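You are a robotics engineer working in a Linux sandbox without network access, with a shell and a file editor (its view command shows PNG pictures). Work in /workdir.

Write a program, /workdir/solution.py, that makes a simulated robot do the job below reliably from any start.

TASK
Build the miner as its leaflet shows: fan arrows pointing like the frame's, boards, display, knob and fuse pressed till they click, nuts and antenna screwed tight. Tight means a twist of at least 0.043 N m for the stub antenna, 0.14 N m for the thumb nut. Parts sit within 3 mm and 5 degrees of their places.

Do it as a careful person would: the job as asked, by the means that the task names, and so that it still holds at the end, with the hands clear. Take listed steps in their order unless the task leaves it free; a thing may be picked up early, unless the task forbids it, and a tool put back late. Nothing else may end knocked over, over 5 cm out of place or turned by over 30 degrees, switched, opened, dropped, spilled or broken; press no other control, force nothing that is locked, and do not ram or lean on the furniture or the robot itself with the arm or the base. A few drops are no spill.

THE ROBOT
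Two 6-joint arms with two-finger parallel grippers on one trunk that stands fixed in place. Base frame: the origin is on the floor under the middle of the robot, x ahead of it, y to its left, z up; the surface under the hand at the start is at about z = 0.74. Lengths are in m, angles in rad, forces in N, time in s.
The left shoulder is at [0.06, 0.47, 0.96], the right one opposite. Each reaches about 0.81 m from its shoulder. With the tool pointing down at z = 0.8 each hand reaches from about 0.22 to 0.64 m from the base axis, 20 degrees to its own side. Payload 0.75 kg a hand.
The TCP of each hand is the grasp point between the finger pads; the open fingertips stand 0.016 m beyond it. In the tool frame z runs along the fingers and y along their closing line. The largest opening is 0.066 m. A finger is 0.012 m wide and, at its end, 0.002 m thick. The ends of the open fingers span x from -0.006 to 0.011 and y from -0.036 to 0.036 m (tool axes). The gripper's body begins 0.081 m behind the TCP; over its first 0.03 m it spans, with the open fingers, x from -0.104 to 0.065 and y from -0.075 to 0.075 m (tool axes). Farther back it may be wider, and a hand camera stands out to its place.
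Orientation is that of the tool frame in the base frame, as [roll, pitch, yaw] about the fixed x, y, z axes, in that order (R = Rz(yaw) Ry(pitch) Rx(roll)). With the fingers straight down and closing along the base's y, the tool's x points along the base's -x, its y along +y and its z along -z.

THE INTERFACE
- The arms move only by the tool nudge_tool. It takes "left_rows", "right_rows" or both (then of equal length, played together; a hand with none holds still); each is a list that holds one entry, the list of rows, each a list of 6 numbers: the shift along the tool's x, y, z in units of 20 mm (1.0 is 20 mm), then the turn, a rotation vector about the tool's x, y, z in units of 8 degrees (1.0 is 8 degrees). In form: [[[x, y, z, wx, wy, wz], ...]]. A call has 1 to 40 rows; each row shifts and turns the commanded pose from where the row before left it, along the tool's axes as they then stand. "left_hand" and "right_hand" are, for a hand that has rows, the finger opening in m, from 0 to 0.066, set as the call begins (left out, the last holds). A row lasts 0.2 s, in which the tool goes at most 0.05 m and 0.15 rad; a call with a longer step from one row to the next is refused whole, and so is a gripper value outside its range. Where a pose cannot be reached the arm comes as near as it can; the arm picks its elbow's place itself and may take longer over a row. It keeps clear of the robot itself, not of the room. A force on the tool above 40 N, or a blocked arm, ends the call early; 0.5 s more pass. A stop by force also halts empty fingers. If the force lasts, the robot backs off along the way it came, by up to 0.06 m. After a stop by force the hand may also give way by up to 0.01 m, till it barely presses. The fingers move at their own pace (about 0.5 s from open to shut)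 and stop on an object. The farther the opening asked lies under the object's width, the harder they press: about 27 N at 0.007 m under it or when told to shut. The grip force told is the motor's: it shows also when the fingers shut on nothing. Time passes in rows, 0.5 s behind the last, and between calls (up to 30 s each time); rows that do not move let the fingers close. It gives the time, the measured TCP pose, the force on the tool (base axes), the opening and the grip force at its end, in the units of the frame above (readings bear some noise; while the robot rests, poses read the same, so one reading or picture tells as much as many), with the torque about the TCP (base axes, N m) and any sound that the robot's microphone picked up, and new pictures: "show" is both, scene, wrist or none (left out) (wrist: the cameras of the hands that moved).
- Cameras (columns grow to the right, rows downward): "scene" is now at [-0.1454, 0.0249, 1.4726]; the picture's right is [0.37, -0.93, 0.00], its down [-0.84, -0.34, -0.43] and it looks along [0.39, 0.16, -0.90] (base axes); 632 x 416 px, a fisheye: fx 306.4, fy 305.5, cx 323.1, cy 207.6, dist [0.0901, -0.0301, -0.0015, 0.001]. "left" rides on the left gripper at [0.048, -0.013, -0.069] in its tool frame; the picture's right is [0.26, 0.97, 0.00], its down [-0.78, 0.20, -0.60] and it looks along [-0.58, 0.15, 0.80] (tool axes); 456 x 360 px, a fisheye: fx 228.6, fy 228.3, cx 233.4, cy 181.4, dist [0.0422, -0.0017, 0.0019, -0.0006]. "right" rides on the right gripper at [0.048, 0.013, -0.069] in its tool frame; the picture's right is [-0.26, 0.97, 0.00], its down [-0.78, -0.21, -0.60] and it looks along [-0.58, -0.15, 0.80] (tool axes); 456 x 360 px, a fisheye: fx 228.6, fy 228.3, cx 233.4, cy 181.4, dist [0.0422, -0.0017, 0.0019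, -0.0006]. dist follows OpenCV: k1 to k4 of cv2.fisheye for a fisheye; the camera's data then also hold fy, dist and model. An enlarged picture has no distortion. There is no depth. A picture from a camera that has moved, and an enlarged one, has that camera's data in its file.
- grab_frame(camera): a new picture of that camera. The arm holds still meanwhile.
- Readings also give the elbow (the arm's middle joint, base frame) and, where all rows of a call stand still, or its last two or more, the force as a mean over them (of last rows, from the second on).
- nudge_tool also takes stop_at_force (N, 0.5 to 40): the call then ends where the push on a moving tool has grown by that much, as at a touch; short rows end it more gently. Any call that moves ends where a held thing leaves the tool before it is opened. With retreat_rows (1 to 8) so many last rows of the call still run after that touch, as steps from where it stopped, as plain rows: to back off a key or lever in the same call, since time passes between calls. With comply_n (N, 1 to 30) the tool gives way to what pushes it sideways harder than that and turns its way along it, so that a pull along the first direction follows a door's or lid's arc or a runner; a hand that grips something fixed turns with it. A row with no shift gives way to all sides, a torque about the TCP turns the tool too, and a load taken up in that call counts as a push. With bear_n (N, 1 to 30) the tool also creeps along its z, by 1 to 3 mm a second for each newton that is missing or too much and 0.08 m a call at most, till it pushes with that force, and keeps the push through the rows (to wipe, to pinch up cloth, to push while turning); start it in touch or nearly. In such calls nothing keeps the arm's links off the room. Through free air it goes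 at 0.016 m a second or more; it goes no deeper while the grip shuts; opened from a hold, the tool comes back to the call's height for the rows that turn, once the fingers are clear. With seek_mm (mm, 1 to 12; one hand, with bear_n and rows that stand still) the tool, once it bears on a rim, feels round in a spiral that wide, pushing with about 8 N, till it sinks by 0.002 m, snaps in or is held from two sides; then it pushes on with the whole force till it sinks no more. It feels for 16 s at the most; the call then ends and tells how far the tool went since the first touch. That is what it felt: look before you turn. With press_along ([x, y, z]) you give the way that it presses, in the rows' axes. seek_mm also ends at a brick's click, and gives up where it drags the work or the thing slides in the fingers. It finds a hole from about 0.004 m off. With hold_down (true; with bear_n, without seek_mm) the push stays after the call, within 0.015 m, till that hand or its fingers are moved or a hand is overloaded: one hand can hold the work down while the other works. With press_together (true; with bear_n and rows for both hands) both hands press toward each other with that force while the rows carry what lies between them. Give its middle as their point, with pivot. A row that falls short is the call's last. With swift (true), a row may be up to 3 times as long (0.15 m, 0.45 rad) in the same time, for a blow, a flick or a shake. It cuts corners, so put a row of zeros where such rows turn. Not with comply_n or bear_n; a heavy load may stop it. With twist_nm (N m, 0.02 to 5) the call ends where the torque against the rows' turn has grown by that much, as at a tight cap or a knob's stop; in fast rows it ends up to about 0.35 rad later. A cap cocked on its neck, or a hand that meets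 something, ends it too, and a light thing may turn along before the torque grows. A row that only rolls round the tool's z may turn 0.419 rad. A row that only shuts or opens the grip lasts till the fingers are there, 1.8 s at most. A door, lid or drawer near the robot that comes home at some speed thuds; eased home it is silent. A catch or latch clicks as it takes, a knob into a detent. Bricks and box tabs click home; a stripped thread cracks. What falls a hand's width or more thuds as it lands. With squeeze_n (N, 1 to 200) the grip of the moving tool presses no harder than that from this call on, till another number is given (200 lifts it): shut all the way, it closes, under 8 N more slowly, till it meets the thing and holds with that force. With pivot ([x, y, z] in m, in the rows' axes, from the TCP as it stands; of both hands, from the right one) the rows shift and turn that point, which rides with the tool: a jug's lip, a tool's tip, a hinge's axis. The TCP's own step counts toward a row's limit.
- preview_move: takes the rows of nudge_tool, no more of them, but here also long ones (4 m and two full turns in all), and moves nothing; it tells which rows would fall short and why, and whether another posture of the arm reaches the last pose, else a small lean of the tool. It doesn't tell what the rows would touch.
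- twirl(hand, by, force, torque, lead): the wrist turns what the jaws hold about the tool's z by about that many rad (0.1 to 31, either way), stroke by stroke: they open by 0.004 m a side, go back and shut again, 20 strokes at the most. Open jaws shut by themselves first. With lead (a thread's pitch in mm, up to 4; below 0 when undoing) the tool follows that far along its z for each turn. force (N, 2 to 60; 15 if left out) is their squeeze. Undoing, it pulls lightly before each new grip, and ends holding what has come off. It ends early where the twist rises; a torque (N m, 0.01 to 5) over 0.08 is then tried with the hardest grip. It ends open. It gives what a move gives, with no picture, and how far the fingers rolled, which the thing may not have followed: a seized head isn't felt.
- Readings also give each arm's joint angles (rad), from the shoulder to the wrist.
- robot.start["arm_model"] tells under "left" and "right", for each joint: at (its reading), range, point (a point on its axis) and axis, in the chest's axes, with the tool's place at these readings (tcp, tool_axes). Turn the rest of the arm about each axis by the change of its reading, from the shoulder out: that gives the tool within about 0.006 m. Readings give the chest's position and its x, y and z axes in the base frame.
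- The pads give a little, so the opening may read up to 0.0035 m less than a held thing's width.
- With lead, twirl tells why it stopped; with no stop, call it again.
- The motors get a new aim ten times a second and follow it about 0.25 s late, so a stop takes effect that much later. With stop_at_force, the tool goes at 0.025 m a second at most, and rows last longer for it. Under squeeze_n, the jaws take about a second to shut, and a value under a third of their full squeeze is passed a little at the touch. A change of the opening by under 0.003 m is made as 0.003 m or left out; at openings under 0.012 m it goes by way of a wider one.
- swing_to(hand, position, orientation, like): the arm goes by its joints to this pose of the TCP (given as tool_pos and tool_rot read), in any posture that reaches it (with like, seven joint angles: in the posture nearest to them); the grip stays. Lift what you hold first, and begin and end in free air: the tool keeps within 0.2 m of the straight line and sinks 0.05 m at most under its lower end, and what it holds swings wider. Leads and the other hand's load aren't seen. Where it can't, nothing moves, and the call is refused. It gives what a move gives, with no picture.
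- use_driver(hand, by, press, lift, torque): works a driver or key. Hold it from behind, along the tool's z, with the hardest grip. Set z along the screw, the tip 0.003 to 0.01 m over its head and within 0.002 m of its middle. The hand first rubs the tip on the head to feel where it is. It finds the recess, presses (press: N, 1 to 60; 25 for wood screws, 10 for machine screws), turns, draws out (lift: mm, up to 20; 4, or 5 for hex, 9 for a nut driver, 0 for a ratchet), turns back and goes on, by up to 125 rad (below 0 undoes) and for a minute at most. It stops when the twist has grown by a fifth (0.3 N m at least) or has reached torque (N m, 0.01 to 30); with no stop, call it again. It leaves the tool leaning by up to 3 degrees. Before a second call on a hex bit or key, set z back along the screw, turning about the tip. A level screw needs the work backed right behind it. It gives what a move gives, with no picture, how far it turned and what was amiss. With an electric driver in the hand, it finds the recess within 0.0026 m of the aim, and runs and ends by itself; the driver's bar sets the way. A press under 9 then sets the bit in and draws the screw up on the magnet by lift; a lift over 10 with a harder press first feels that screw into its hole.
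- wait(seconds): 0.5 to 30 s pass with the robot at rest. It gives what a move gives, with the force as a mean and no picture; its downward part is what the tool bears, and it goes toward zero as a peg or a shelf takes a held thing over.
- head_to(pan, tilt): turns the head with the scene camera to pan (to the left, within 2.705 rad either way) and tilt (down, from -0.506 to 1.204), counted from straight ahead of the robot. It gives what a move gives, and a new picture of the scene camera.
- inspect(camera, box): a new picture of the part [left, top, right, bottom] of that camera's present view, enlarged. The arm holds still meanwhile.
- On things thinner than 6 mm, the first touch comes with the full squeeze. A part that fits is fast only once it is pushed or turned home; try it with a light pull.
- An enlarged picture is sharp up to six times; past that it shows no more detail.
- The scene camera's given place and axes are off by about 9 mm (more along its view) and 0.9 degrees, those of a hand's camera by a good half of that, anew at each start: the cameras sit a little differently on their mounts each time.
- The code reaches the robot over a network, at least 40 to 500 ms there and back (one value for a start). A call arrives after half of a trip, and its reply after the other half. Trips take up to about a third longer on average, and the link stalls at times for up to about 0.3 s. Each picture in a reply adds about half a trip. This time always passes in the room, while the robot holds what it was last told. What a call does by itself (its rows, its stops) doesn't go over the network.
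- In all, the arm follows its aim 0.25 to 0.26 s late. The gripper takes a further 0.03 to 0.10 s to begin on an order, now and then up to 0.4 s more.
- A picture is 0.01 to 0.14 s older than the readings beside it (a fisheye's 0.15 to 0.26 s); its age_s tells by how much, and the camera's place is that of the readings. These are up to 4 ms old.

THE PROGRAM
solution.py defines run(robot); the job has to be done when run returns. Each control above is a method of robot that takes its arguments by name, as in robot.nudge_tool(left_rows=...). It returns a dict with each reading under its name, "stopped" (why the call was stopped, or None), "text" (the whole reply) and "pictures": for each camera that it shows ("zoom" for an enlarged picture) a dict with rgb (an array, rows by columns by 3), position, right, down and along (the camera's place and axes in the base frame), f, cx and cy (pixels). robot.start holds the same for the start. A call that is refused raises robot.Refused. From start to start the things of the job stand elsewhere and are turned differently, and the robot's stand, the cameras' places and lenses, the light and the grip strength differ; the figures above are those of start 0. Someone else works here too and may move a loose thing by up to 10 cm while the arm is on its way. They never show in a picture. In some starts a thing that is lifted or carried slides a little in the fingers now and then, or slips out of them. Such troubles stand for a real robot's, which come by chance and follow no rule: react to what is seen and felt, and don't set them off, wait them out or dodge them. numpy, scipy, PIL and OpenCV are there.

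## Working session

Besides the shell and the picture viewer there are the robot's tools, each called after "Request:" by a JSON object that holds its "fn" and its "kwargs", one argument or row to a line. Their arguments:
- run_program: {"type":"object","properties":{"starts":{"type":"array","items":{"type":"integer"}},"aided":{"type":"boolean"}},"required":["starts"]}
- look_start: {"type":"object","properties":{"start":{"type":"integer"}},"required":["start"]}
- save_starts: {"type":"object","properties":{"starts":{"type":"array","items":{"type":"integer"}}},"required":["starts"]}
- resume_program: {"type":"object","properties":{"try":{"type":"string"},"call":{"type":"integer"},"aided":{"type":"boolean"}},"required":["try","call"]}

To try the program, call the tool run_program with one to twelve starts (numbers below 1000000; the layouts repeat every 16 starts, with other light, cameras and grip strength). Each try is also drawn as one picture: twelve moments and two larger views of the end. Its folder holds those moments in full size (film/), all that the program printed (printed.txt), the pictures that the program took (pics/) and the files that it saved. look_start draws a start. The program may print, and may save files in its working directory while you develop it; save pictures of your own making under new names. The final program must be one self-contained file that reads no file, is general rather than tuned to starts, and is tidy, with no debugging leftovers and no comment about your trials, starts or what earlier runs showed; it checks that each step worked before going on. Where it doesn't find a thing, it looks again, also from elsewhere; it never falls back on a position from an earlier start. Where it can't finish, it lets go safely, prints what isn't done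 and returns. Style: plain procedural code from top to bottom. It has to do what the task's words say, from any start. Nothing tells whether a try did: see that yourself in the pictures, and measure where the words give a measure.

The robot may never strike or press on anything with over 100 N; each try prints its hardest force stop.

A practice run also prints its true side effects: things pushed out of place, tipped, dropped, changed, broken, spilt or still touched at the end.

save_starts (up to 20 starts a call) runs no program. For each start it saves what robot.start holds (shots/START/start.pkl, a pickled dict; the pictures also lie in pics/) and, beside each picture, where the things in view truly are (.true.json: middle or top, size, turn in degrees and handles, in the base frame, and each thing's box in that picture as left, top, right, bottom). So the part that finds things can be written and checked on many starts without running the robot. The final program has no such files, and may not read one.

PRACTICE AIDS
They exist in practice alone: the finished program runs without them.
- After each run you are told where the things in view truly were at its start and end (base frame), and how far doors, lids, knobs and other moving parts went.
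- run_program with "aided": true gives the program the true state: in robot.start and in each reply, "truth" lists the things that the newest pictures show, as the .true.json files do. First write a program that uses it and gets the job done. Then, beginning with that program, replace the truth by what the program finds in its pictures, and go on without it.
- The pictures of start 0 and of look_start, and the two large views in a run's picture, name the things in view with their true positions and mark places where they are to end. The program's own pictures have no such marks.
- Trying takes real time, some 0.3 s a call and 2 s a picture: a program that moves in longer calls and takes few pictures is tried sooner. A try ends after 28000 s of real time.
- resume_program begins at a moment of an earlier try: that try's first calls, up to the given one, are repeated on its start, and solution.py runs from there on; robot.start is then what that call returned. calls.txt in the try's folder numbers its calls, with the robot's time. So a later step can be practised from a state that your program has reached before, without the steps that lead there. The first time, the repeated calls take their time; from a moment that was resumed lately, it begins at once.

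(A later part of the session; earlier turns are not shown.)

```bash
cd /workdir; wc -l src/*.py; diff -r /tmp/src_096 src | head -300
```

```text
   136 src/10_math.py
   100 src/20_solids.py
   144 src/30_models.py
   208 src/40_vision.py
    79 src/50_kin.py
    76 src/52_kinds.py
   204 src/55_motion.py
   115 src/60_sight.py
    55 src/62_locate.py
   175 src/65_plan.py
   200 src/66_find.py
   136 src/67_fallen.py
   296 src/68_stock.py
    77 src/70_start.py
   436 src/72_choose.py
   578 src/75_handle.py
   201 src/80_job.py
  3216 total
diff -r /tmp/src_096/52_kinds.py src/52_kinds.py
75a76
> MOVABLE = {**KINDS, "holder": kind("holder", HOLDER, grasps(9.2, 0, 30, 5, ALONG_Y, LEANS[:7]) + grasps(23.2, 0, 30, 5, ALONG_X, LEANS[:7]))}
diff -r /tmp/src_096/68_stock.py src/68_stock.py
4c4
<     k = KINDS.get(name)
---
>     k = MOVABLE.get(name)
diff -r /tmp/src_096/70_start.py src/70_start.py
4c4,5
<     job = Record(robot=robot, things=[], scenery=[], lost=[], last_seen={}, searches=0, sightings=[], threads={}, clicks=0, doubt=4, surveyed=False)
---
>     job = Record(robot=robot, things=[], scenery=[], lost=[], last_seen={}, searches=0, sightings=[], threads={}, clicks=0,
>                  doubt=4, surveyed=False, wedged=None)
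diff -r /tmp/src_096/72_choose.py src/72_choose.py
111,113c111,115
<         costs[1:, len(KINDS[k.name].grasps):] = np.inf
<     if holder_of(job, thing):
<         costs += 20 * ((k.widths < 12) | (k.grasps[:, 2, 2] < -0.8) | ~k.fine)
---
>         costs[1:, len(MOVABLE[k.name].grasps):] = np.inf
>     holder = holder_of(job, thing)
>     if holder:
>         inward = ((thing.T @ starts(thing))[:, None] @ k.grasps)[..., :2, 2] @ unit((holder.T - thing.T)[:2, 3])
>         costs += 20 * ((k.widths < 12) | (inward < 0.55) | ~k.fine)
347a350,366
> def holder_plan(job, holder):
>     """The easiest way to bring the fuse's holder to where one hand can hold it down while the other pulls, if it is not there."""
>     puller, helper = job.wedged.arm, other(job, job.wedged.arm)
>     presses = [at(0, 6, 8, pointing_down(a * 90 * DEG, -a * 45 * DEG)) @ inv(FINGERTIPS) for a in BOTH]
> 
>     def cost(arm, T, scene):
>         blocked = hand_room(arm, raised(T, 12), 30, scene) < 9 * MM if scene else False
>         return np.where(blocked, np.inf, np.maximum(strain(arm, T), strain(arm, raised(T, 40))))
> 
>     def both(spots, scene):
>         return cost(puller, spots @ job.wedged.grasp, scene) + np.min([cost(helper, spots @ T, scene) for T in presses], axis=0)
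> 
>     if holder.state == "loose" and np.isfinite(both(holder.T[None], obstacles(job, [holder] + loose(job, "fuse")))[0]):
>         return NO_PLAN
>     return ferry_plan(job, holder, resting_spots(pose()), both)
> 
> 
392c411
<     parts = [t for t in job.things if t is not frame and t.kind and t.kind.rests]
---
>     parts = [t for t in job.things if t is not frame and t.name in KINDS and t.kind.rests]
diff -r /tmp/src_096/75_handle.py src/75_handle.py
107,108c107,116
<     """Lifts the hand a little and looks whether the holder rises with it. If so, it is set down again."""
<     start, scores = true_tool(arm, arm.goal), []
---
>     """Lifts the hand a little and looks whether the holder rises with it. If so, it is set down again.
> 
>     A holder that has done so before is held down by the other hand meanwhile."""
>     start, helper, scores = true_tool(arm, arm.goal), other(job, arm), []
>     spots = apply(holder.T, np.array([(0, 5, 3), (0, 11, 3), (-7, 5, 3), (7, 5, 3), (0, 17, 3)]) * MM)
>     holding = job.wedged and hold_down(job, helper, spots, start[:3, 3], [posture(arm, raised(start, 20))], 25)
>     for force in (10, 18, 26) if holding else ():
>         if (tool(arm) - start)[2, 3] < 8 * MM:
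>             bear(job, arm, arm.goal, force * UP, rest=2)
>             log('  pull', force, mmdeg(gap(start, tool(arm))), arm.force, helper.force, (tool(helper) @ FINGERTIPS)[2, 3] / MM, arm.opening)  #D
109a118,120
>     if holding:
>         nudge(job, helper, 30 * UP)
>         passes(job, helper, PARKED)
132a144
>         job.wedged = job.wedged or Record(home=holder.T, arm=arm, grasp=inv(holder.T) @ tool(arm))
134a147
>     job.things = [t for t in job.things if holder_of(job, t) is not thing]
369,370c382,383
< def hold_down(job, arm, work, busy):
<     """Sets a hand's shut fingers on the deck, away from the seat, so that the miner cannot slide or turn.
---
> def hold_down(job, arm, spots, centre, busy, force):
>     """Sets a hand's shut fingers on one of the spots, away from the `centre` of the other hand's work, and presses there.
373,374d385
<     spots = [(x, y, 2) for x in (-76, -50, 0, 50, 76) for y in (-36, -12, 12)] + [(x, 30, 27.9) for x in (-26, 26)]
<     spots = apply(work.local, np.array(spots) * MM)
377,379c388,390
<     cost = np.maximum(strain(arm, T), strain(arm, raised(T, 30))) + (0.15 / norm(spots[n] - (work.local @ work.seat)[:3, 3])) ** 2
<     away = norm((T @ at(z=-120))[:, :2, 3] - (work.local @ work.seat)[:2, 3])
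<     order = [i for i in np.argsort(cost) if np.isfinite(cost[i]) and away[i] > 0.15]
---
>     cost = np.maximum(strain(arm, T), strain(arm, raised(T, 30))) + (0.15 / norm(spots[n] - centre).clip(0.05)) ** 2
>     away = norm((T @ at(z=-120))[:, :2, 3] - centre[:2])
>     order = [i for i in np.argsort(cost) if np.isfinite(cost[i]) and away[i] > 0.125]
384c395
<             log('  hold down', (inv(work.local) @ press_at @ FINGERTIPS)[:3, 3] / MM, press_at[:3, 2], room.max() / MM, first)  #D
---
>             log('  hold down', ((press_at @ FINGERTIPS)[:3, 3] - centre) / MM, press_at[:3, 2], room.max() / MM, first)  #D
390c401
<                 bear(job, arm, arm.q, -12 * UP)
---
>                 bear(job, arm, arm.q, -force * UP)
473c484,486
<     """Turns the part in the fingers down its thread till it has resisted the hardest grip twice running."""
---
>     """Turns the part in the fingers down its thread till it has resisted the hardest grip twice running.
> 
>     The other hand presses on the deck, so that the miner cannot slide or turn."""
480c493,494
<     holding = hold_down(job, helper, work, sweep)
---
>     spots = np.array([(x, y, 2) for x in (-76, -50, 0, 50, 76) for y in (-36, -12, 12)] + [(x, 30, 27.9) for x in (-26, 26)])
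>     holding = hold_down(job, helper, apply(work.local, spots * MM), (work.local @ work.seat)[:3, 3], sweep, 12)
diff -r /tmp/src_096/80_job.py src/80_job.py
27c27
<     movable = [t for t in job.things if t.state == "loose" and t.name != name and t.kind and t.kind.rests]
---
>     movable = [t for t in job.things if t.state == "loose" and t.name in KINDS and t.name != name and t.kind.rests]
33a34,35
>     for holder in filter(None, (holder_of(job, thing) for thing in free if job.wedged)):
>         yield holder_plan(job, holder)
133a136,151
> def return_holder(job):
>     """Puts the fuse's holder back where it was, if it had to be moved."""
>     if not job.wedged:
>         return
>     home, offsets = job.wedged.home, (0, -10, 10, -20, 20)
>     spots = home @ np.array([at(x, y, 0, rz(a * DEG)) for x, y, a in product(offsets, offsets, offsets[:3])])
>     for _ in range(4):
>         survey(job)
>         look_around(job, "holder")
>         if any(norm(gap(home, t.T) / (35 * MM, 35 * MM, 9 * MM, 0.2, 0.2, 0.35)) < 1 for t in loose(job, "holder")):
>             job.wedged = None
>             return
>         carry_out(job, cheapest(ferry_plan(job, t, spots, lambda spots, scene: 200 * norm((spots - home)[:, :3, 3]))
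>                                 for t in job.things if t.name == "holder"))
> 
> 
157c175
<     """Sets down what the hands hold and parks them. If there is no way to do that, they just open."""
---
>     """Sets down what the hands hold, tidies up and parks them. If there is no way to do that, they just open."""
161a180
>         persevere(job, return_holder)
163c182
<     except (Trouble, job.robot.Refused):
---
>     except (Trouble, Stuck, job.robot.Refused):
180a200,201
>     if job.wedged:
>         print("The fuse's holder is not back in its place.")
```

```bash
cd /workdir; cat src/75_handle.py
```

```text
# ---------------------------------------------------------------- picking up and setting down

def look_at(job, arm, thing):
    """Where a loose thing is, by the camera of the hand that is over it."""
    k = thing.kind
    height, level = (1.5, 0.7) if thing.rack or on_table(k, thing.T) is not thing.T else (3.5, 6)
    shot, T = shoot(job, arm.eye, apply(thing.T, thing.model.outline), 9), thing.T
    for slack in (12, 4) if shot else ():
        item = sought(thing.model, T, spread((slack / 2, slack / 2, height), (level, level, slack / 2)), slack)
        locate(job, arm, [shot], [item], known_things(job, [thing]))
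        T = item.T
        if slack < 5 and item.score > 0.33 + 0.1 * min(norm(item.step[:3]) / MM, 1):
            turned = T @ at(R=rz(np.pi))
            return turned if k.name == "fan" and fits_better(shot, k.model, T, turned, shot.hands) else T
    forget(job, thing)
    shot = shoot(job, arm.eye, thing.T[:3, 3], 120)
    if shot:
        add_missing(job, sort_colours(shot))
    raise Trouble("the %s is not where it was" % k.name)


def widest_opening(job, arm, T, width, most=20):
    """How wide the fingers are best opened about a thing at the tool pose T."""
    scene = obstacles(job)
    openings = [min(o, 66) for o in np.linspace(width + most, least_opening(width), 5)]
    rooms = [distances(carried(T, hand_dots(arm.side, round(o))[0]), scene).min() for o in openings]
    return next(o for o, room in zip(openings, rooms) if room > min(4 * MM, max(rooms) - 0.3 * MM))


def way_out(T):
    """The direction nearest to straight up in which the fingers slide off a thing."""
    return unit(UP - T[2, 1] * T[:3, 1])


def descend(job, arm, T, way, opening):
    """Brings the open fingers round a thing to the tool pose T, after lining them up `way` millimetres before it."""
    tips = FINGERTIPS[:3, 3] + np.array([[-10, 0, 0], [10, 0, 0]]) * MM
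    line(job, arm, shifted(T, (way + 10 * unit(way)) * MM), opening=opening)
    arm.bias = np.zeros(6)
    arrive(job, arm, shifted(T, way * MM), tips, 1.2)
    free = arm.force[2]
    for k in range(3):
        glide(job, arm, posture(arm, moved(T, arm.bias)))
        aside, over = lack(arm, T, tips)
        log('    descend', k, round(over, 1), round(aside, 1), round(arm.force[2] - free))  #D
        if arm.force[2] > free + 10 and over < 2:
            return ease_off(job, arm, arm.q)
        if k == 2 or (aside < 1.6 and -1.2 < over < 0.9):
            return
        arm.bias = np.clip(arm.bias + 0.8 * gap(tool(arm), T), -MOST_BIAS, MOST_BIAS)
        nudge(job, arm, way)


def sidle(job, arm, T):
    """Brings the widest opening round a flat thing that only just fits: one finger pushes it along as the other comes down."""
    def stage_at(aside, roll):
        return raised(T @ FINGERTIPS @ at(y=33 + aside, R=rx(roll * DEG)) @ at(y=-33) @ inv(FINGERTIPS), -0.6)

    descend(job, arm, stage_at(4, 6), 12 * UP, 66)
    for aside, roll in ((-3, 6), (-5, 3), (-7, 0)):
        line(job, arm, moved(stage_at(aside, roll), arm.bias), pace=1)


def shut_on(job, arm, k, g, T, way):
    """Shuts the fingers on a part that they should hold by grasp number g at the tool pose T, or backs away empty."""
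    actual, opening = gap(pose(), inv(T) @ tool(arm)), arm.opening
    set_fingers(job, arm, 0)
    log('  gripped', k.name, round(arm.opening, 1), 'of', k.widths[g], arm.squeeze, mmdeg(actual))  #D
    if not max(k.widths[g] - 4.5, 0.35) < arm.opening < k.widths[g] + 1.5:
        let_go(job, arm, opening, way)
        raise Trouble("the fingers missed the %s" % k.name)
    arm.width, arm.grasp, arm.tries = k.widths[g], g, 0
    arm.grip = inv(k.grasps[g] @ moved(pose(), actual * (1, 0, 1, 0, 1, 0)))


def take_hold(job, plan):
    """Brings a hand to a loose thing and shuts the fingers on it."""
    arm, thing, k = plan.arm, plan.thing, plan.thing.kind
    grasp, width, height, before = k.grasps[plan.grasp], k.widths[plan.grasp], clearance(thing), thing.T
    T = thing.T @ plan.start @ grasp
    over = posture(arm, shifted(T, height * MM * way_out(T)))
    make_way(job, arm, [over, posture(arm, T)])
    travel(job, arm, over, calm=True, opening=widest_opening(job, arm, true_tool(arm, over), width, 45))
    seen = look_at(job, arm, thing)
    shift = gap(before, seen)
    if thing.rack:
        move_group([thing.rack] + racked(job, thing.rack), shifted(thing.rack.T, shift[:3]))
    thing.T = on_table(k, seen)
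    if len(k.turns) > 2:
        seen = pose(seen[:3, 3], exp_rot(np.cross(before[:3, 2], thing.T[:3, 2])) @ before[:3, :3])
    elif thing.rack:
        seen = pose(seen[:3, 3], rz(heading(seen)))
    elif not k.fine[plan.grasp]:
        seen = pose(seen[:3, 3], thing.T[:3, :3])
    T = seen @ plan.start @ grasp
    if norm(shift[3:]) > 45 * DEG or np.isinf(strain(arm, T)):
        raise Trouble("the %s lies otherwise than it seemed to" % k.name)
    skew = norm(np.cross(grasp[:3, 1], (plan.start @ grasp)[:3, 1])) * (len(k.turns) <= 2)
    if width > 63:
        sidle(job, arm, T)
    else:
        descend(job, arm, T, (height - 15) * way_out(T), widest_opening(job, arm, shifted(T, (thing.T - seen)[:3, 3]), width + 24 * skew))
    shut_on(job, arm, k, plan.grasp, T, height * way_out(T))


def comes_along(job, arm, holder):
    """Lifts the hand a little and looks whether the holder rises with it. If so, it is set down again.

    A holder that has done so before is held down by the other hand meanwhile."""
    start, helper, scores = true_tool(arm, arm.goal), other(job, arm), []
    spots = apply(holder.T, np.array([(0, 5, 3), (0, 11, 3), (-7, 5, 3), (7, 5, 3), (0, 17, 3)]) * MM)
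    holding = job.wedged and hold_down(job, helper, spots, start[:3, 3], [posture(arm, raised(start, 20))], 25)
    for force in (10, 18, 26) if holding else ():
        if (tool(arm) - start)[2, 3] < 8 * MM:
            bear(job, arm, arm.goal, force * UP, rest=2)
            log('  pull', force, mmdeg(gap(start, tool(arm))), arm.force, helper.force, (tool(helper) @ FINGERTIPS)[2, 3] / MM, arm.opening)  #D
    line(job, arm, raised(start, 20), pace=6, calm=True)
    if holding:
        nudge(job, helper, 30 * UP)
        passes(job, helper, PARKED)
    shots = [shoot(job, eye, apply(holder.T, holder.model.outline), 30) for eye in (job.head, arm.eye)]
    for height in (0, 20):
        item = sought(holder.model, raised(holder.T, height), spread((4, 4, 1.5), (2, 2, 4)), 14)
        locate(job, arm, [s for s in shots if s], [item])
        scores.append(item.score * (abs(item.step[2]) < 6 * MM))
    log('  holder stays/rises', scores)  #D
    if scores[1] > scores[0]:
        line(job, arm, raised(start, -1), pace=3)
    return scores[1] > scores[0]


def pick(job, plan):
    arm, thing, holder = plan.arm, plan.thing, holder_of(job, plan.thing)
    if thing.kind.blocks and sum(failures(a, thing.kind).sum() for a in job.arms) > 1:
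        thing.tumbled = True
    arm.failed[thing.name, plan.grasp] += 1
    try:
        take_hold(job, plan)
    except Trouble:
        if thing.tumbled:
            forget(job, thing)
        raise
    if holder and comes_along(job, arm, holder):
        job.wedged = job.wedged or Record(home=holder.T, arm=arm, grasp=inv(holder.T) @ tool(arm))
        let_go(job, arm, arm.width + 16, clearance(thing))
        raise Trouble("the %s is stuck in its holder" % thing.name)
    job.things = [t for t in job.things if holder_of(job, t) is not thing]
    arm.failed[thing.name, plan.grasp] -= 1
    arm.held, thing.state, thing.rack = thing, "held", None
    lift_clear(job, arm, 38)


def lift_clear(job, arm, least):
    """Raises a hand straight up, by `least` millimetres or as much more as it takes to be free."""
    heights = np.arange(least, 125, 12)
    postures = posture(arm, raised(true_tool(arm, arm.goal), heights))
    room = np.where(leeway(arm, postures) > -0.05, np.minimum(arm_room(job, arm, postures), 9 * MM), -np.inf)
    if heights[room.argmax()]:
        line(job, arm, raised(true_tool(arm, arm.goal), heights[room.argmax()]), pace=6)


def draw_rack(job, plan, shift):
    """Slides a rack over the table by one of the parts that stand in it."""
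    arm, rack = plan.arm, plan.thing.rack
    take_hold(job, plan)
    start = tool(arm)
    line(job, arm, shifted(true_tool(arm, arm.goal), shift), pace=2.5)
    move_group([rack] + racked(job, rack), shifted(rack.T, (tool(arm) - start)[:3, 3]))
    let_go(job, arm, least_opening(arm.width), clearance(plan.thing))


def let_go(job, arm, opening, way):
    """Opens the fingers and takes them away: by the shift `way`, or by so many millimetres upward."""
    arm.held = None
    set_fingers(job, arm, opening, rows=3)
    line(job, arm, shifted(tool(arm), MM * (way if np.ndim(way) else way * way_out(tool(arm)))), pace=6)


def in_hand(arm, looseness=1):
    doubt = spread((2 * looseness, 1, 2 * looseness), (1, 3 * looseness, 1), tool(arm)[:3, :3])
    return sought(arm.held.model, tool(arm) @ arm.grip, doubt, 6 * looseness)


def set_down(job, plan):
    arm, thing, spot = plan.arm, plan.thing, plan.spot
    over = posture(arm, raised(spot, 28) @ inv(arm.grip))
    make_way(job, arm, [over, posture(arm, spot @ inv(arm.grip))])
    travel(job, arm, over, pace=1.0, calm=True)
    part = in_hand(arm)
    shots = [shoot(job, eye, apply(part.T, thing.model.outline)) for eye in (arm.eye, job.head)]
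    locate(job, arm, [s for s in shots if s], [part])
    if part.score > 0.4:
        arm.grip = inv(tool(arm)) @ part.T
    T = spot @ inv(arm.grip)
    sunk = max(0, (true_tool(arm, arm.goal) - tool(arm))[2, 3] / MM)
    line(job, arm, raised(T, 6 + sunk), raised(T, sunk - 4), pace=4)
    line(job, arm, raised(T, -3), pace=2)
    thing.T, thing.state = pose((*(tool(arm) @ arm.grip)[:2, 3], spot[2, 3]), spot[:3, :3]), "loose"
    let_go(job, arm, widest_opening(job, arm, T, arm.width, 14), clearance(thing))


def hand_over(job, plan):
    """Passes a part from the hand that holds it to the other one, in mid air."""
    giver, taker, thing, k = plan.arm, other(job, plan.arm), plan.thing, plan.thing.kind
    hold, height = plan.turned @ k.grasps[plan.next_grasp], clearance(thing)
    opening, offer = least_opening(k.widths[plan.next_grasp] + 5), posture(giver, plan.meeting @ inv(giver.grip))
    make_way(job, giver, [offer])
    travel(job, giver, offer, pace=1.0, calm=True)
    if not passes(job, taker, posture(taker, plan.meeting @ hold @ at(z=-height - 30)), calm=True, opening=opening + 20):
        raise Trouble("there is no free way for the %s arm" % taker.name)
    stage(job, 'meet')  #D
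    for looseness, back in ((3, height), (1, None)):
        part = in_hand(giver, looseness)
        part.cov += spread(1.5, 0.5)
        shots = [shoot(job, eye, apply(part.T, k.model.outline), 14) for eye in (giver.eye, job.head, taker.eye)]
        locate(job, taker, [s for s in shots if s], [part])
        if part.score < 0.35:
            raise Trouble("the %s is not seen in the hand" % k.name)
        giver.grip, T = inv(tool(giver)) @ part.T, part.T @ hold
        if back:
            line(job, taker, T @ at(z=-back), calm=True)
    descend(job, taker, T, (15 - height) * T[:3, 2], opening)
    shut_on(job, taker, k, plan.next_grasp, T, -height * T[:3, 2])
    taker.held = thing
    let_go(job, giver, least_opening(giver.width + 5), -40 * tool(giver)[:3, 2])
    passes(job, giver, PARKED)


def shove(job, plan):
    """Pushes a thing over the table. It has to be found again afterwards."""
    arm, over = plan.arm, posture(plan.arm, raised(plan.behind, 40))
    make_way(job, arm, [over, posture(arm, shifted(plan.behind, plan.shift))])
    travel(job, arm, over, opening=0)
    descend(job, arm, plan.behind, 15 * UP, 0)
    forget(job, plan.thing)
    line(job, arm, moved(shifted(plan.behind, plan.shift), arm.bias), pace=3)
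    line(job, arm, shifted(plan.behind, 0.9 * plan.shift + 40 * MM * UP), pace=6)


# ---------------------------------------------------------------- fitting a part

def measure(job, work, part, slack):
    """Looks at a part and at its seat with all three cameras. Gives the part's pose on the seat."""
    k, base = work.thing.kind, work.base
    mouth = raised(work.local @ work.seat, min(k.depth, max(0, (part.T - work.local @ work.seat)[2, 3] / MM)))
    points = np.vstack([apply(part.T, k.model.outline), apply(mouth, k.model.outline[::2])])
    shots = [shoot(job, eye, points, 26) for eye in (other(job, work.arm).eye, job.head, work.arm.eye)]
    others = [t for t in miner(job) if t is not work.thing]
    whole = model([s for t in others if t is base or t.kind.base == base.name for s in placed(t.model, inv(base.T) @ t.T)])
    around = [(t.model, t.T) for t in others if t is not base and t.kind.base != base.name]
    target = sought(whole, base.T, spread((slack / 3, slack / 3, 1), (0.3, 0.3, slack / 6)), slack)
    for _ in range(2):
        locate(job, work.arm, [s for s in shots if s], [part, target], around)
        if max(norm(item.step[:3]) / MM + norm(item.step[3:]) / DEG for item in (part, target)) < 2.5:
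            break
        part.slack = target.slack = 3
    job.doubt = 4 if target.score > 0.36 else 10
    if target.score <= 0.36:
        raise Trouble("the %s is not where it was" % base.name)
    move_group(miner(job), target.T @ inv(base.on_frame))
    work.local = target.T
    return inv(work.local @ work.seat) @ part.T


def measure_held(job, work):
    """Finds how the part sits in the hand, where it may have slid, and gives its pose on the seat."""
    arm, k = work.arm, work.thing.kind
    for looseness in (1, 3):
        part = in_hand(arm, looseness)
        placed_at = measure(job, work, part, job.doubt)
        if part.score > 0.5:
            break
    if part.score < 0.33:
        raise Trouble("the %s is not seen in the hand" % k.name)
    log('  grip change', mmdeg(gap(pose(), inv(tool(arm) @ arm.grip) @ part.T)), 'on seat', mmdeg(gap(pose(), placed_at)))  #D
    if len(k.turns) > 2:
        upright = (tool(arm) @ arm.grip)[:3, :3]
        turned = log_rot(upright.T @ part.T[:3, :3])
        part.T = pose(part.T[:3, 3], upright @ exp_rot(turned * (1, 1, 0) * (norm(turned[:2]) > (6 if k.twist else 3) * DEG)))
    arm.grip = inv(tool(arm)) @ part.T
    return placed_at


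def over_seat(work, mm):
    """The tool pose that holds the part so high over its seat."""
    return raised(work.local @ work.seat, mm) @ inv(work.arm.grip)


def pin_errors(k, placed_at):
    """How far the worst pin is beside its place, and how high the highest is over it, in millimetres."""
    error = (apply(placed_at, k.pins) - k.pins) / MM
    return norm(error[:, :2]).max(), error[:, 2].max()


def has_entered(k, placed_at):
    aside, height = pin_errors(k, placed_at)
    log('  poked', aside, height - k.depth)  #D
    return aside < min(1.8, 0.2 + 0.8 * (k.depth - height)) and height < k.depth - 0.8


def dip_in(job, work, offset):
    """Lines the held part up over its seat and dips it in gently. Tells whether it is seen to have entered."""
    arm, k = work.arm, work.thing.kind
    gripping = k.push and k.depth < 20
    dip = 1.5 if gripping else 4.5 if k.depth > 20 else 3
    T = shifted(over_seat(work, k.depth + 2.5), offset)
    arrive(job, arm, T, apply(arm.grip, k.pins), 0.5)
    nudge(job, arm, ((T - tool(arm))[2, 3] / MM - 2.5 - dip) * UP)
    if gripping:
        bear(job, arm, arm.q, -9 * UP, rest=2)
    log('  poke', offset / MM, pin_errors(k, inv(work.local @ work.seat) @ tool(arm) @ arm.grip), arm.force)  #D
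    return has_entered(k, measure_held(job, work))


def goes_home(job, work):
    """Takes a part that has entered down to its seat, unless it is screwed there. Tells whether it got there."""
    k = work.thing.kind
    if k.twist:
        return True
    rest = lower(job, work, k.drop)
    return rest < 9 and press(job, work) if k.push else rest < 2.4


def insert(job, work):
    """Puts the held part in, feeling round for the place if it does not go in where it is seen to belong.

    If it enters but keeps stopping short, it is left there to be taken in another grasp."""
    arm, thing, k = work.arm, work.thing, work.thing.kind
    arm.bias, balks = np.zeros(6), 0
    for attempt, radius in enumerate((0, 0, 0, 0, 0.8, 0.8, 0.8, 1.2, 1.2, 1.5, 1.5)):
        entered = dip_in(job, work, radius * MM * rz(2.4 * attempt)[0])
        if entered and goes_home(job, work):
            return
        balks += entered
        if entered and balks > 1 and has_entered(k, measure_held(job, work)):
            thing.T, thing.state, thing.rack = work.base.T @ inv(work.local) @ tool(arm) @ arm.grip, "loose", miner(job)[0]
            let_go(job, arm, least_opening(arm.width), max(clearance(thing), 40))
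            break
        line(job, arm, raised(true_tool(arm, arm.goal), (over_seat(work, k.depth + 7) - tool(arm))[2, 3] / MM), pace=5, calm=entered)
        if entered:
            measure_held(job, work)
    arm.failed[k.name, arm.grasp] += 3
    raise Trouble("the %s does not go in" % k.name)


def lower(job, work, height):
    """Slides the held part down in its guides. Gives how much it lacks of being `height` over its seat."""
    arm = work.arm
    while True:
        left = (tool(arm) - over_seat(work, height))[2, 3] / MM
        step = min(left, 22)
        if left < 0.6:
            return left
        glide(job, arm, posture(arm, moved(over_seat(work, height + left - step - 0.5), arm.bias)))
        rest = (tool(arm) - over_seat(work, height))[2, 3] / MM
        log('  lower', round(left, 1), '->', round(rest, 1), mmdeg(gap(over_seat(work, height), tool(arm))), arm.force)  #D
        if step == left or rest > left - step + 5:
            return rest


def press(job, work):
    """Pushes down, harder and harder, till it clicks. Tells whether it has."""
    arm, start = work.arm, tool(work.arm)

    def sunk():
        return posture(arm, raised(start, (tool(arm) - start)[2, 3] / MM))

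    for force in np.arange(10, work.thing.kind.push + 1, 6):
        bear(job, arm, sunk(), -force * UP, rest=2)
        log('  press', force, mmdeg(gap(start, tool(arm))), arm.force, job.clicks > work.clicks)  #D
        if not arm.sure or job.clicks > work.clicks:
            break
    ease_off(job, arm, sunk())
    return job.clicks > work.clicks


def rolled(arm, q, angle):
    """The posture q with the wrist at `angle`, counted in the direction that tightens a thread."""
    return np.r_[q[:5], -arm.side * angle]


def hold_down(job, arm, spots, centre, busy, force):
    """Sets a hand's shut fingers on one of the spots, away from the `centre` of the other hand's work, and presses there.

    Tells whether there was room for that."""
    n, yaw, lean = (a.ravel() for a in np.meshgrid(range(len(spots)), np.arange(0, 360, 20) * DEG, np.arange(-45, 46, 15) * DEG))
    T = pose(spots[n] + 5 * MM * np.abs(np.sin(lean))[:, None] * UP, pointing_down(yaw, lean)) @ inv(FINGERTIPS)
    cost = np.maximum(strain(arm, T), strain(arm, raised(T, 30))) + (0.15 / norm(spots[n] - centre).clip(0.05)) ** 2
    away = norm((T @ at(z=-120))[:, :2, 3] - centre[:2])
    order = [i for i in np.argsort(cost) if np.isfinite(cost[i]) and away[i] > 0.125]
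    for first in range(0, len(order), 40):
        batch = T[order[first:first + 40]]
        room = arm_room(job, arm, posture(arm, raised(batch, 10)), 0, busy)
        for press_at in batch[room > 7 * MM][:2]:
            log('  hold down', ((press_at @ FINGERTIPS)[:3, 3] - centre) / MM, press_at[:3, 2], room.max() / MM, first)  #D
            set_fingers(job, arm, 0, rows=2)
            over = posture(arm, raised(press_at, 30))
            if passes(job, arm, over) or (passes(job, arm, PARKED) and passes(job, arm, over)):
                glide(job, arm, posture(arm, raised(press_at, 6)))
                glide(job, arm, posture(arm, raised(press_at, -2)))
                bear(job, arm, arm.q, -force * UP)
                return True
    log('  NO HELPER')  #D
    passes(job, arm, PARKED)
    return False


def on_thread(work, place):
    """The pose of the part that is being screwed down, on the upright axis through `place`."""
    k = work.thing.kind
    return raised(pose((*place[:2, 3], (work.local @ work.seat)[2, 3])), max(k.run - work.thread.turned, 0) * k.pitch / (2 * np.pi))


def round_thread(work, place, angle):
    """The tool pose that holds that part with the wrist at `angle`."""
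    yaw = heading(true_tool(work.arm, rolled(work.arm, work.arm.q, angle)))
    return on_thread(work, place) @ at(R=rz(yaw)) @ work.thing.kind.grasps[0]


def grip_on_thread(job, work, place, angle):
    """Lowers the open fingers round a part that is on its thread near `place`, and shuts them. Gives its pose."""
    arm, k = work.arm, work.thing.kind
    for attempt in range(3):
        part = sought(k.model, on_thread(work, place), spread((3, 3, 0.7 + attempt), 0.3), 8 + 4 * attempt)
        shots = [shoot(job, eye, apply(part.T, k.model.outline), 14) for eye in (arm.eye, job.head)[:attempt + 1]]
        locate(job, arm, [s for s in shots if s], [part])
        if part.score > 0.35:
            break
    else:
        raise Trouble("the %s is not seen on its thread" % k.name)
    height = (part.T - work.local @ work.seat)[2, 3] / MM
    if height > 2:
        work.thread.turned = min(work.thread.turned, k.run - (height - 2) * 2 * np.pi / k.pitch)
    log('    nut off home', (part.T - work.local @ work.seat)[:3, 3] / MM)  #D
    arrive(job, arm, round_thread(work, part.T, angle), FINGERTIPS[None, :3, 3], 1.3)
    set_fingers(job, arm, 0, rows=3)
    arm.width, arm.grip = k.widths[0], inv(k.grasps[0])
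    if arm.opening < arm.width - 3:
        raise Trouble("the fingers missed the %s" % k.name)
    return part.T


def grip_again(job, work, angle):
    """Lets go of that part, turns the wrist back to `angle` over it, and takes it again. Gives its pose."""
    arm, place = work.arm, tool(work.arm) @ work.arm.grip
    set_fingers(job, arm, arm.width + 18, rows=2)
    nudge(job, arm, 13 * UP)
    glide(job, arm, posture(arm, moved(raised(round_thread(work, place, angle), 13), arm.bias)))
    return grip_on_thread(job, work, place, angle)


def turn_on(job, work, place, step):
    """Turns the gripped part on by an angle, about the upright through `place`. Gives the twist that the wrist then feels."""
    arm = work.arm
    work.thread.turned += step
    glide(job, arm, posture(arm, moved(raised(round_thread(work, place, step - arm.side * arm.goal[5]), -1), arm.bias)))
    log('    turned', round(work.thread.turned, 1), arm.twist, arm.opening, arm.force)  #D
    return arm.twist


def runs_free(work):
    return work.thread.turned < work.thing.kind.run - 2.4


def spin_down(job, work, place):
    """Turns the part as far as the wrist goes or the thread surely runs free, and notes the twist of that."""
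    step = min(STROKE + work.arm.side * work.arm.goal[5], work.thing.kind.run - 2 - work.thread.turned)
    pieces = int(step / 2) + 1
    work.thread.idle += [turn_on(job, work, place, step / pieces) for _ in range(pieces)]


def tighten(job, work, place):
    """Turns the part on in a few short steps. Tells whether it has resisted, till the pads slipped round it or nearly so."""
    arm, twists = work.arm, []
    while len(twists) < 6 and arm.sure and arm.opening > arm.width - 2.4:
        twists.append(turn_on(job, work, place, 0.45))
        rise = np.interp(work.thread.turned - work.thing.kind.run, (6, 16), (0.07, 0.02))
        if len(twists) > 2 and np.mean(twists[-3:]) > np.clip(np.median(work.thread.idle), 0.04, 0.08) + rise:
            return True
    return False


def screw(job, work):
    """Turns the part in the fingers down its thread till it has resisted the hardest grip twice running.

    The other hand presses on the deck, so that the miner cannot slide or turn."""
    arm, thing, helper, firm = work.arm, work.thing, other(job, work.arm), 0
    sweep = [rolled(arm, arm.q, angle) for angle in np.linspace(-STROKE, STROKE, 9)]
    make_way(job, arm, sweep)
    arm.held, thing.T, thing.state, thing.rack = None, work.base.T @ work.seat, "loose", miner(job)[0]
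    if not work.thread.turned:
        spin_down(job, work, work.local @ work.seat)
    spots = np.array([(x, y, 2) for x in (-76, -50, 0, 50, 76) for y in (-36, -12, 12)] + [(x, 30, 27.9) for x in (-26, 26)])
    holding = hold_down(job, helper, apply(work.local, spots * MM), (work.local @ work.seat)[:3, 3], sweep, 12)
    stage(job, 'held', work)  #D
    for _ in range(30):
        if holding and not helper.sure:
            glide(job, helper, helper.goal)
            bear(job, helper, helper.q, -12 * UP)
        if runs_free(work):
            grip_again(job, work, -STROKE)
            spin_down(job, work, work.local @ work.seat)
        else:
            firm = firm + 1 if tighten(job, work, grip_again(job, work, -1.4)) else 0
        if firm == 2:
            break
    set_fingers(job, arm, arm.width + 16, rows=2)
    nudge(job, helper, 30 * UP)
    if firm < 2:
        raise Stuck("the %s does not get tight" % thing.name)


def leave_fitted(job, work):
    """Lets go of a part on its seat and looks whether it stays there."""
    arm, thing, k = work.arm, work.thing, work.thing.kind
    thing.T, thing.on_frame = work.base.T @ work.seat, work.base.on_frame @ work.seat
    thing.state, thing.place, thing.rack = "fitted", work.place, miner(job)[0]
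    let_go(job, arm, widest_opening(job, arm, thing.T @ inv(arm.grip), arm.width, 12), max(clearance(thing), 40))
    top = k.pins * (1, 1, 0) + k.model.high * UP
    for slack in (7, 3):
        part = sought(k.model, work.local @ work.seat, spread(slack / 3, 2), slack)
        placed_at = measure(job, work, part, 10 if k.twist else 4)
        log('  FITTED' if slack > 3 else '  again', k.name, mmdeg(gap(pose(), placed_at)), round(part.score, 2))  #D
        off = norm(apply(placed_at, top) - top).max() / MM
        if k.push or k.twist or (part.score > 0.45 and off < 3 + thing.refits):
            return
        if slack > 3:
            first = part
    if first.score > 0.45:
        thing.T, thing.state, thing.refits = first.T, "loose", thing.refits + 1
        raise Trouble("the %s does not sit right" % k.name)


def new_work(job, plan):
    thing, k = plan.thing, plan.thing.kind
    base = fitted(job, k.base)[0]
    return Record(arm=plan.arm, thing=thing, base=base, local=base.T, place=plan.place, seat=k.seats[plan.place] @ plan.turned,
                  clicks=job.clicks, thread=job.threads.setdefault((k.name, plan.place), Record(turned=0.0, idle=[0.05])))


def hover(job, work, height, **options):
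    """Brings the hand over a seat, and the other hand's camera to where it sees that."""
    arm, k = work.arm, work.thing.kind
    busy = [posture(arm, over_seat(work, mm)) for mm in (height - 2, 0, height / 2, height + 26)]
    make_way(job, arm, busy)
    travel(job, arm, posture(arm, over_seat(work, height + 16)), pace=1.0, rest=0, **options)
    line(job, arm, over_seat(work, height), pace=5, calm=True)
    watch(job, other(job, arm), apply(raised(work.local @ work.seat, k.depth + 5), k.pins), busy)
    stage(job, 'hover', work)  #D


def fit_part(job, plan):
    work = new_work(job, plan)
    plan.arm.tries += 1
    hover(job, work, plan.thing.kind.depth + 14)
    measure_held(job, work)
    insert(job, work)
    if plan.thing.kind.twist:
        work.thread.turned = 0.0
        screw(job, work)
    leave_fitted(job, work)


def screw_on(job, plan):
    """Goes on with a part that has been left on its thread."""
    work, arm, k = new_work(job, plan), plan.arm, plan.thing.kind
    arm.grip, arm.bias = inv(k.grasps[0]), np.zeros(6)
    hover(job, work, clearance(plan.thing), opening=k.widths[0] + 24)
    part = sought(k.model, on_thread(work, work.local @ work.seat), spread(4, 2), 10)
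    if norm(measure(job, work, part, 10)[:2, 3]) > 3 * MM or part.score < 0.35:
        lose(job, plan.thing)
        raise Trouble("the %s is not on its thread" % k.name)
    angle = -arm.side * arm.goal[5]
    line(job, arm, raised(round_thread(work, part.T, angle), 13), pace=5, calm=True)
    grip_on_thread(job, work, part.T, angle)
    screw(job, work)
    leave_fitted(job, work)
```

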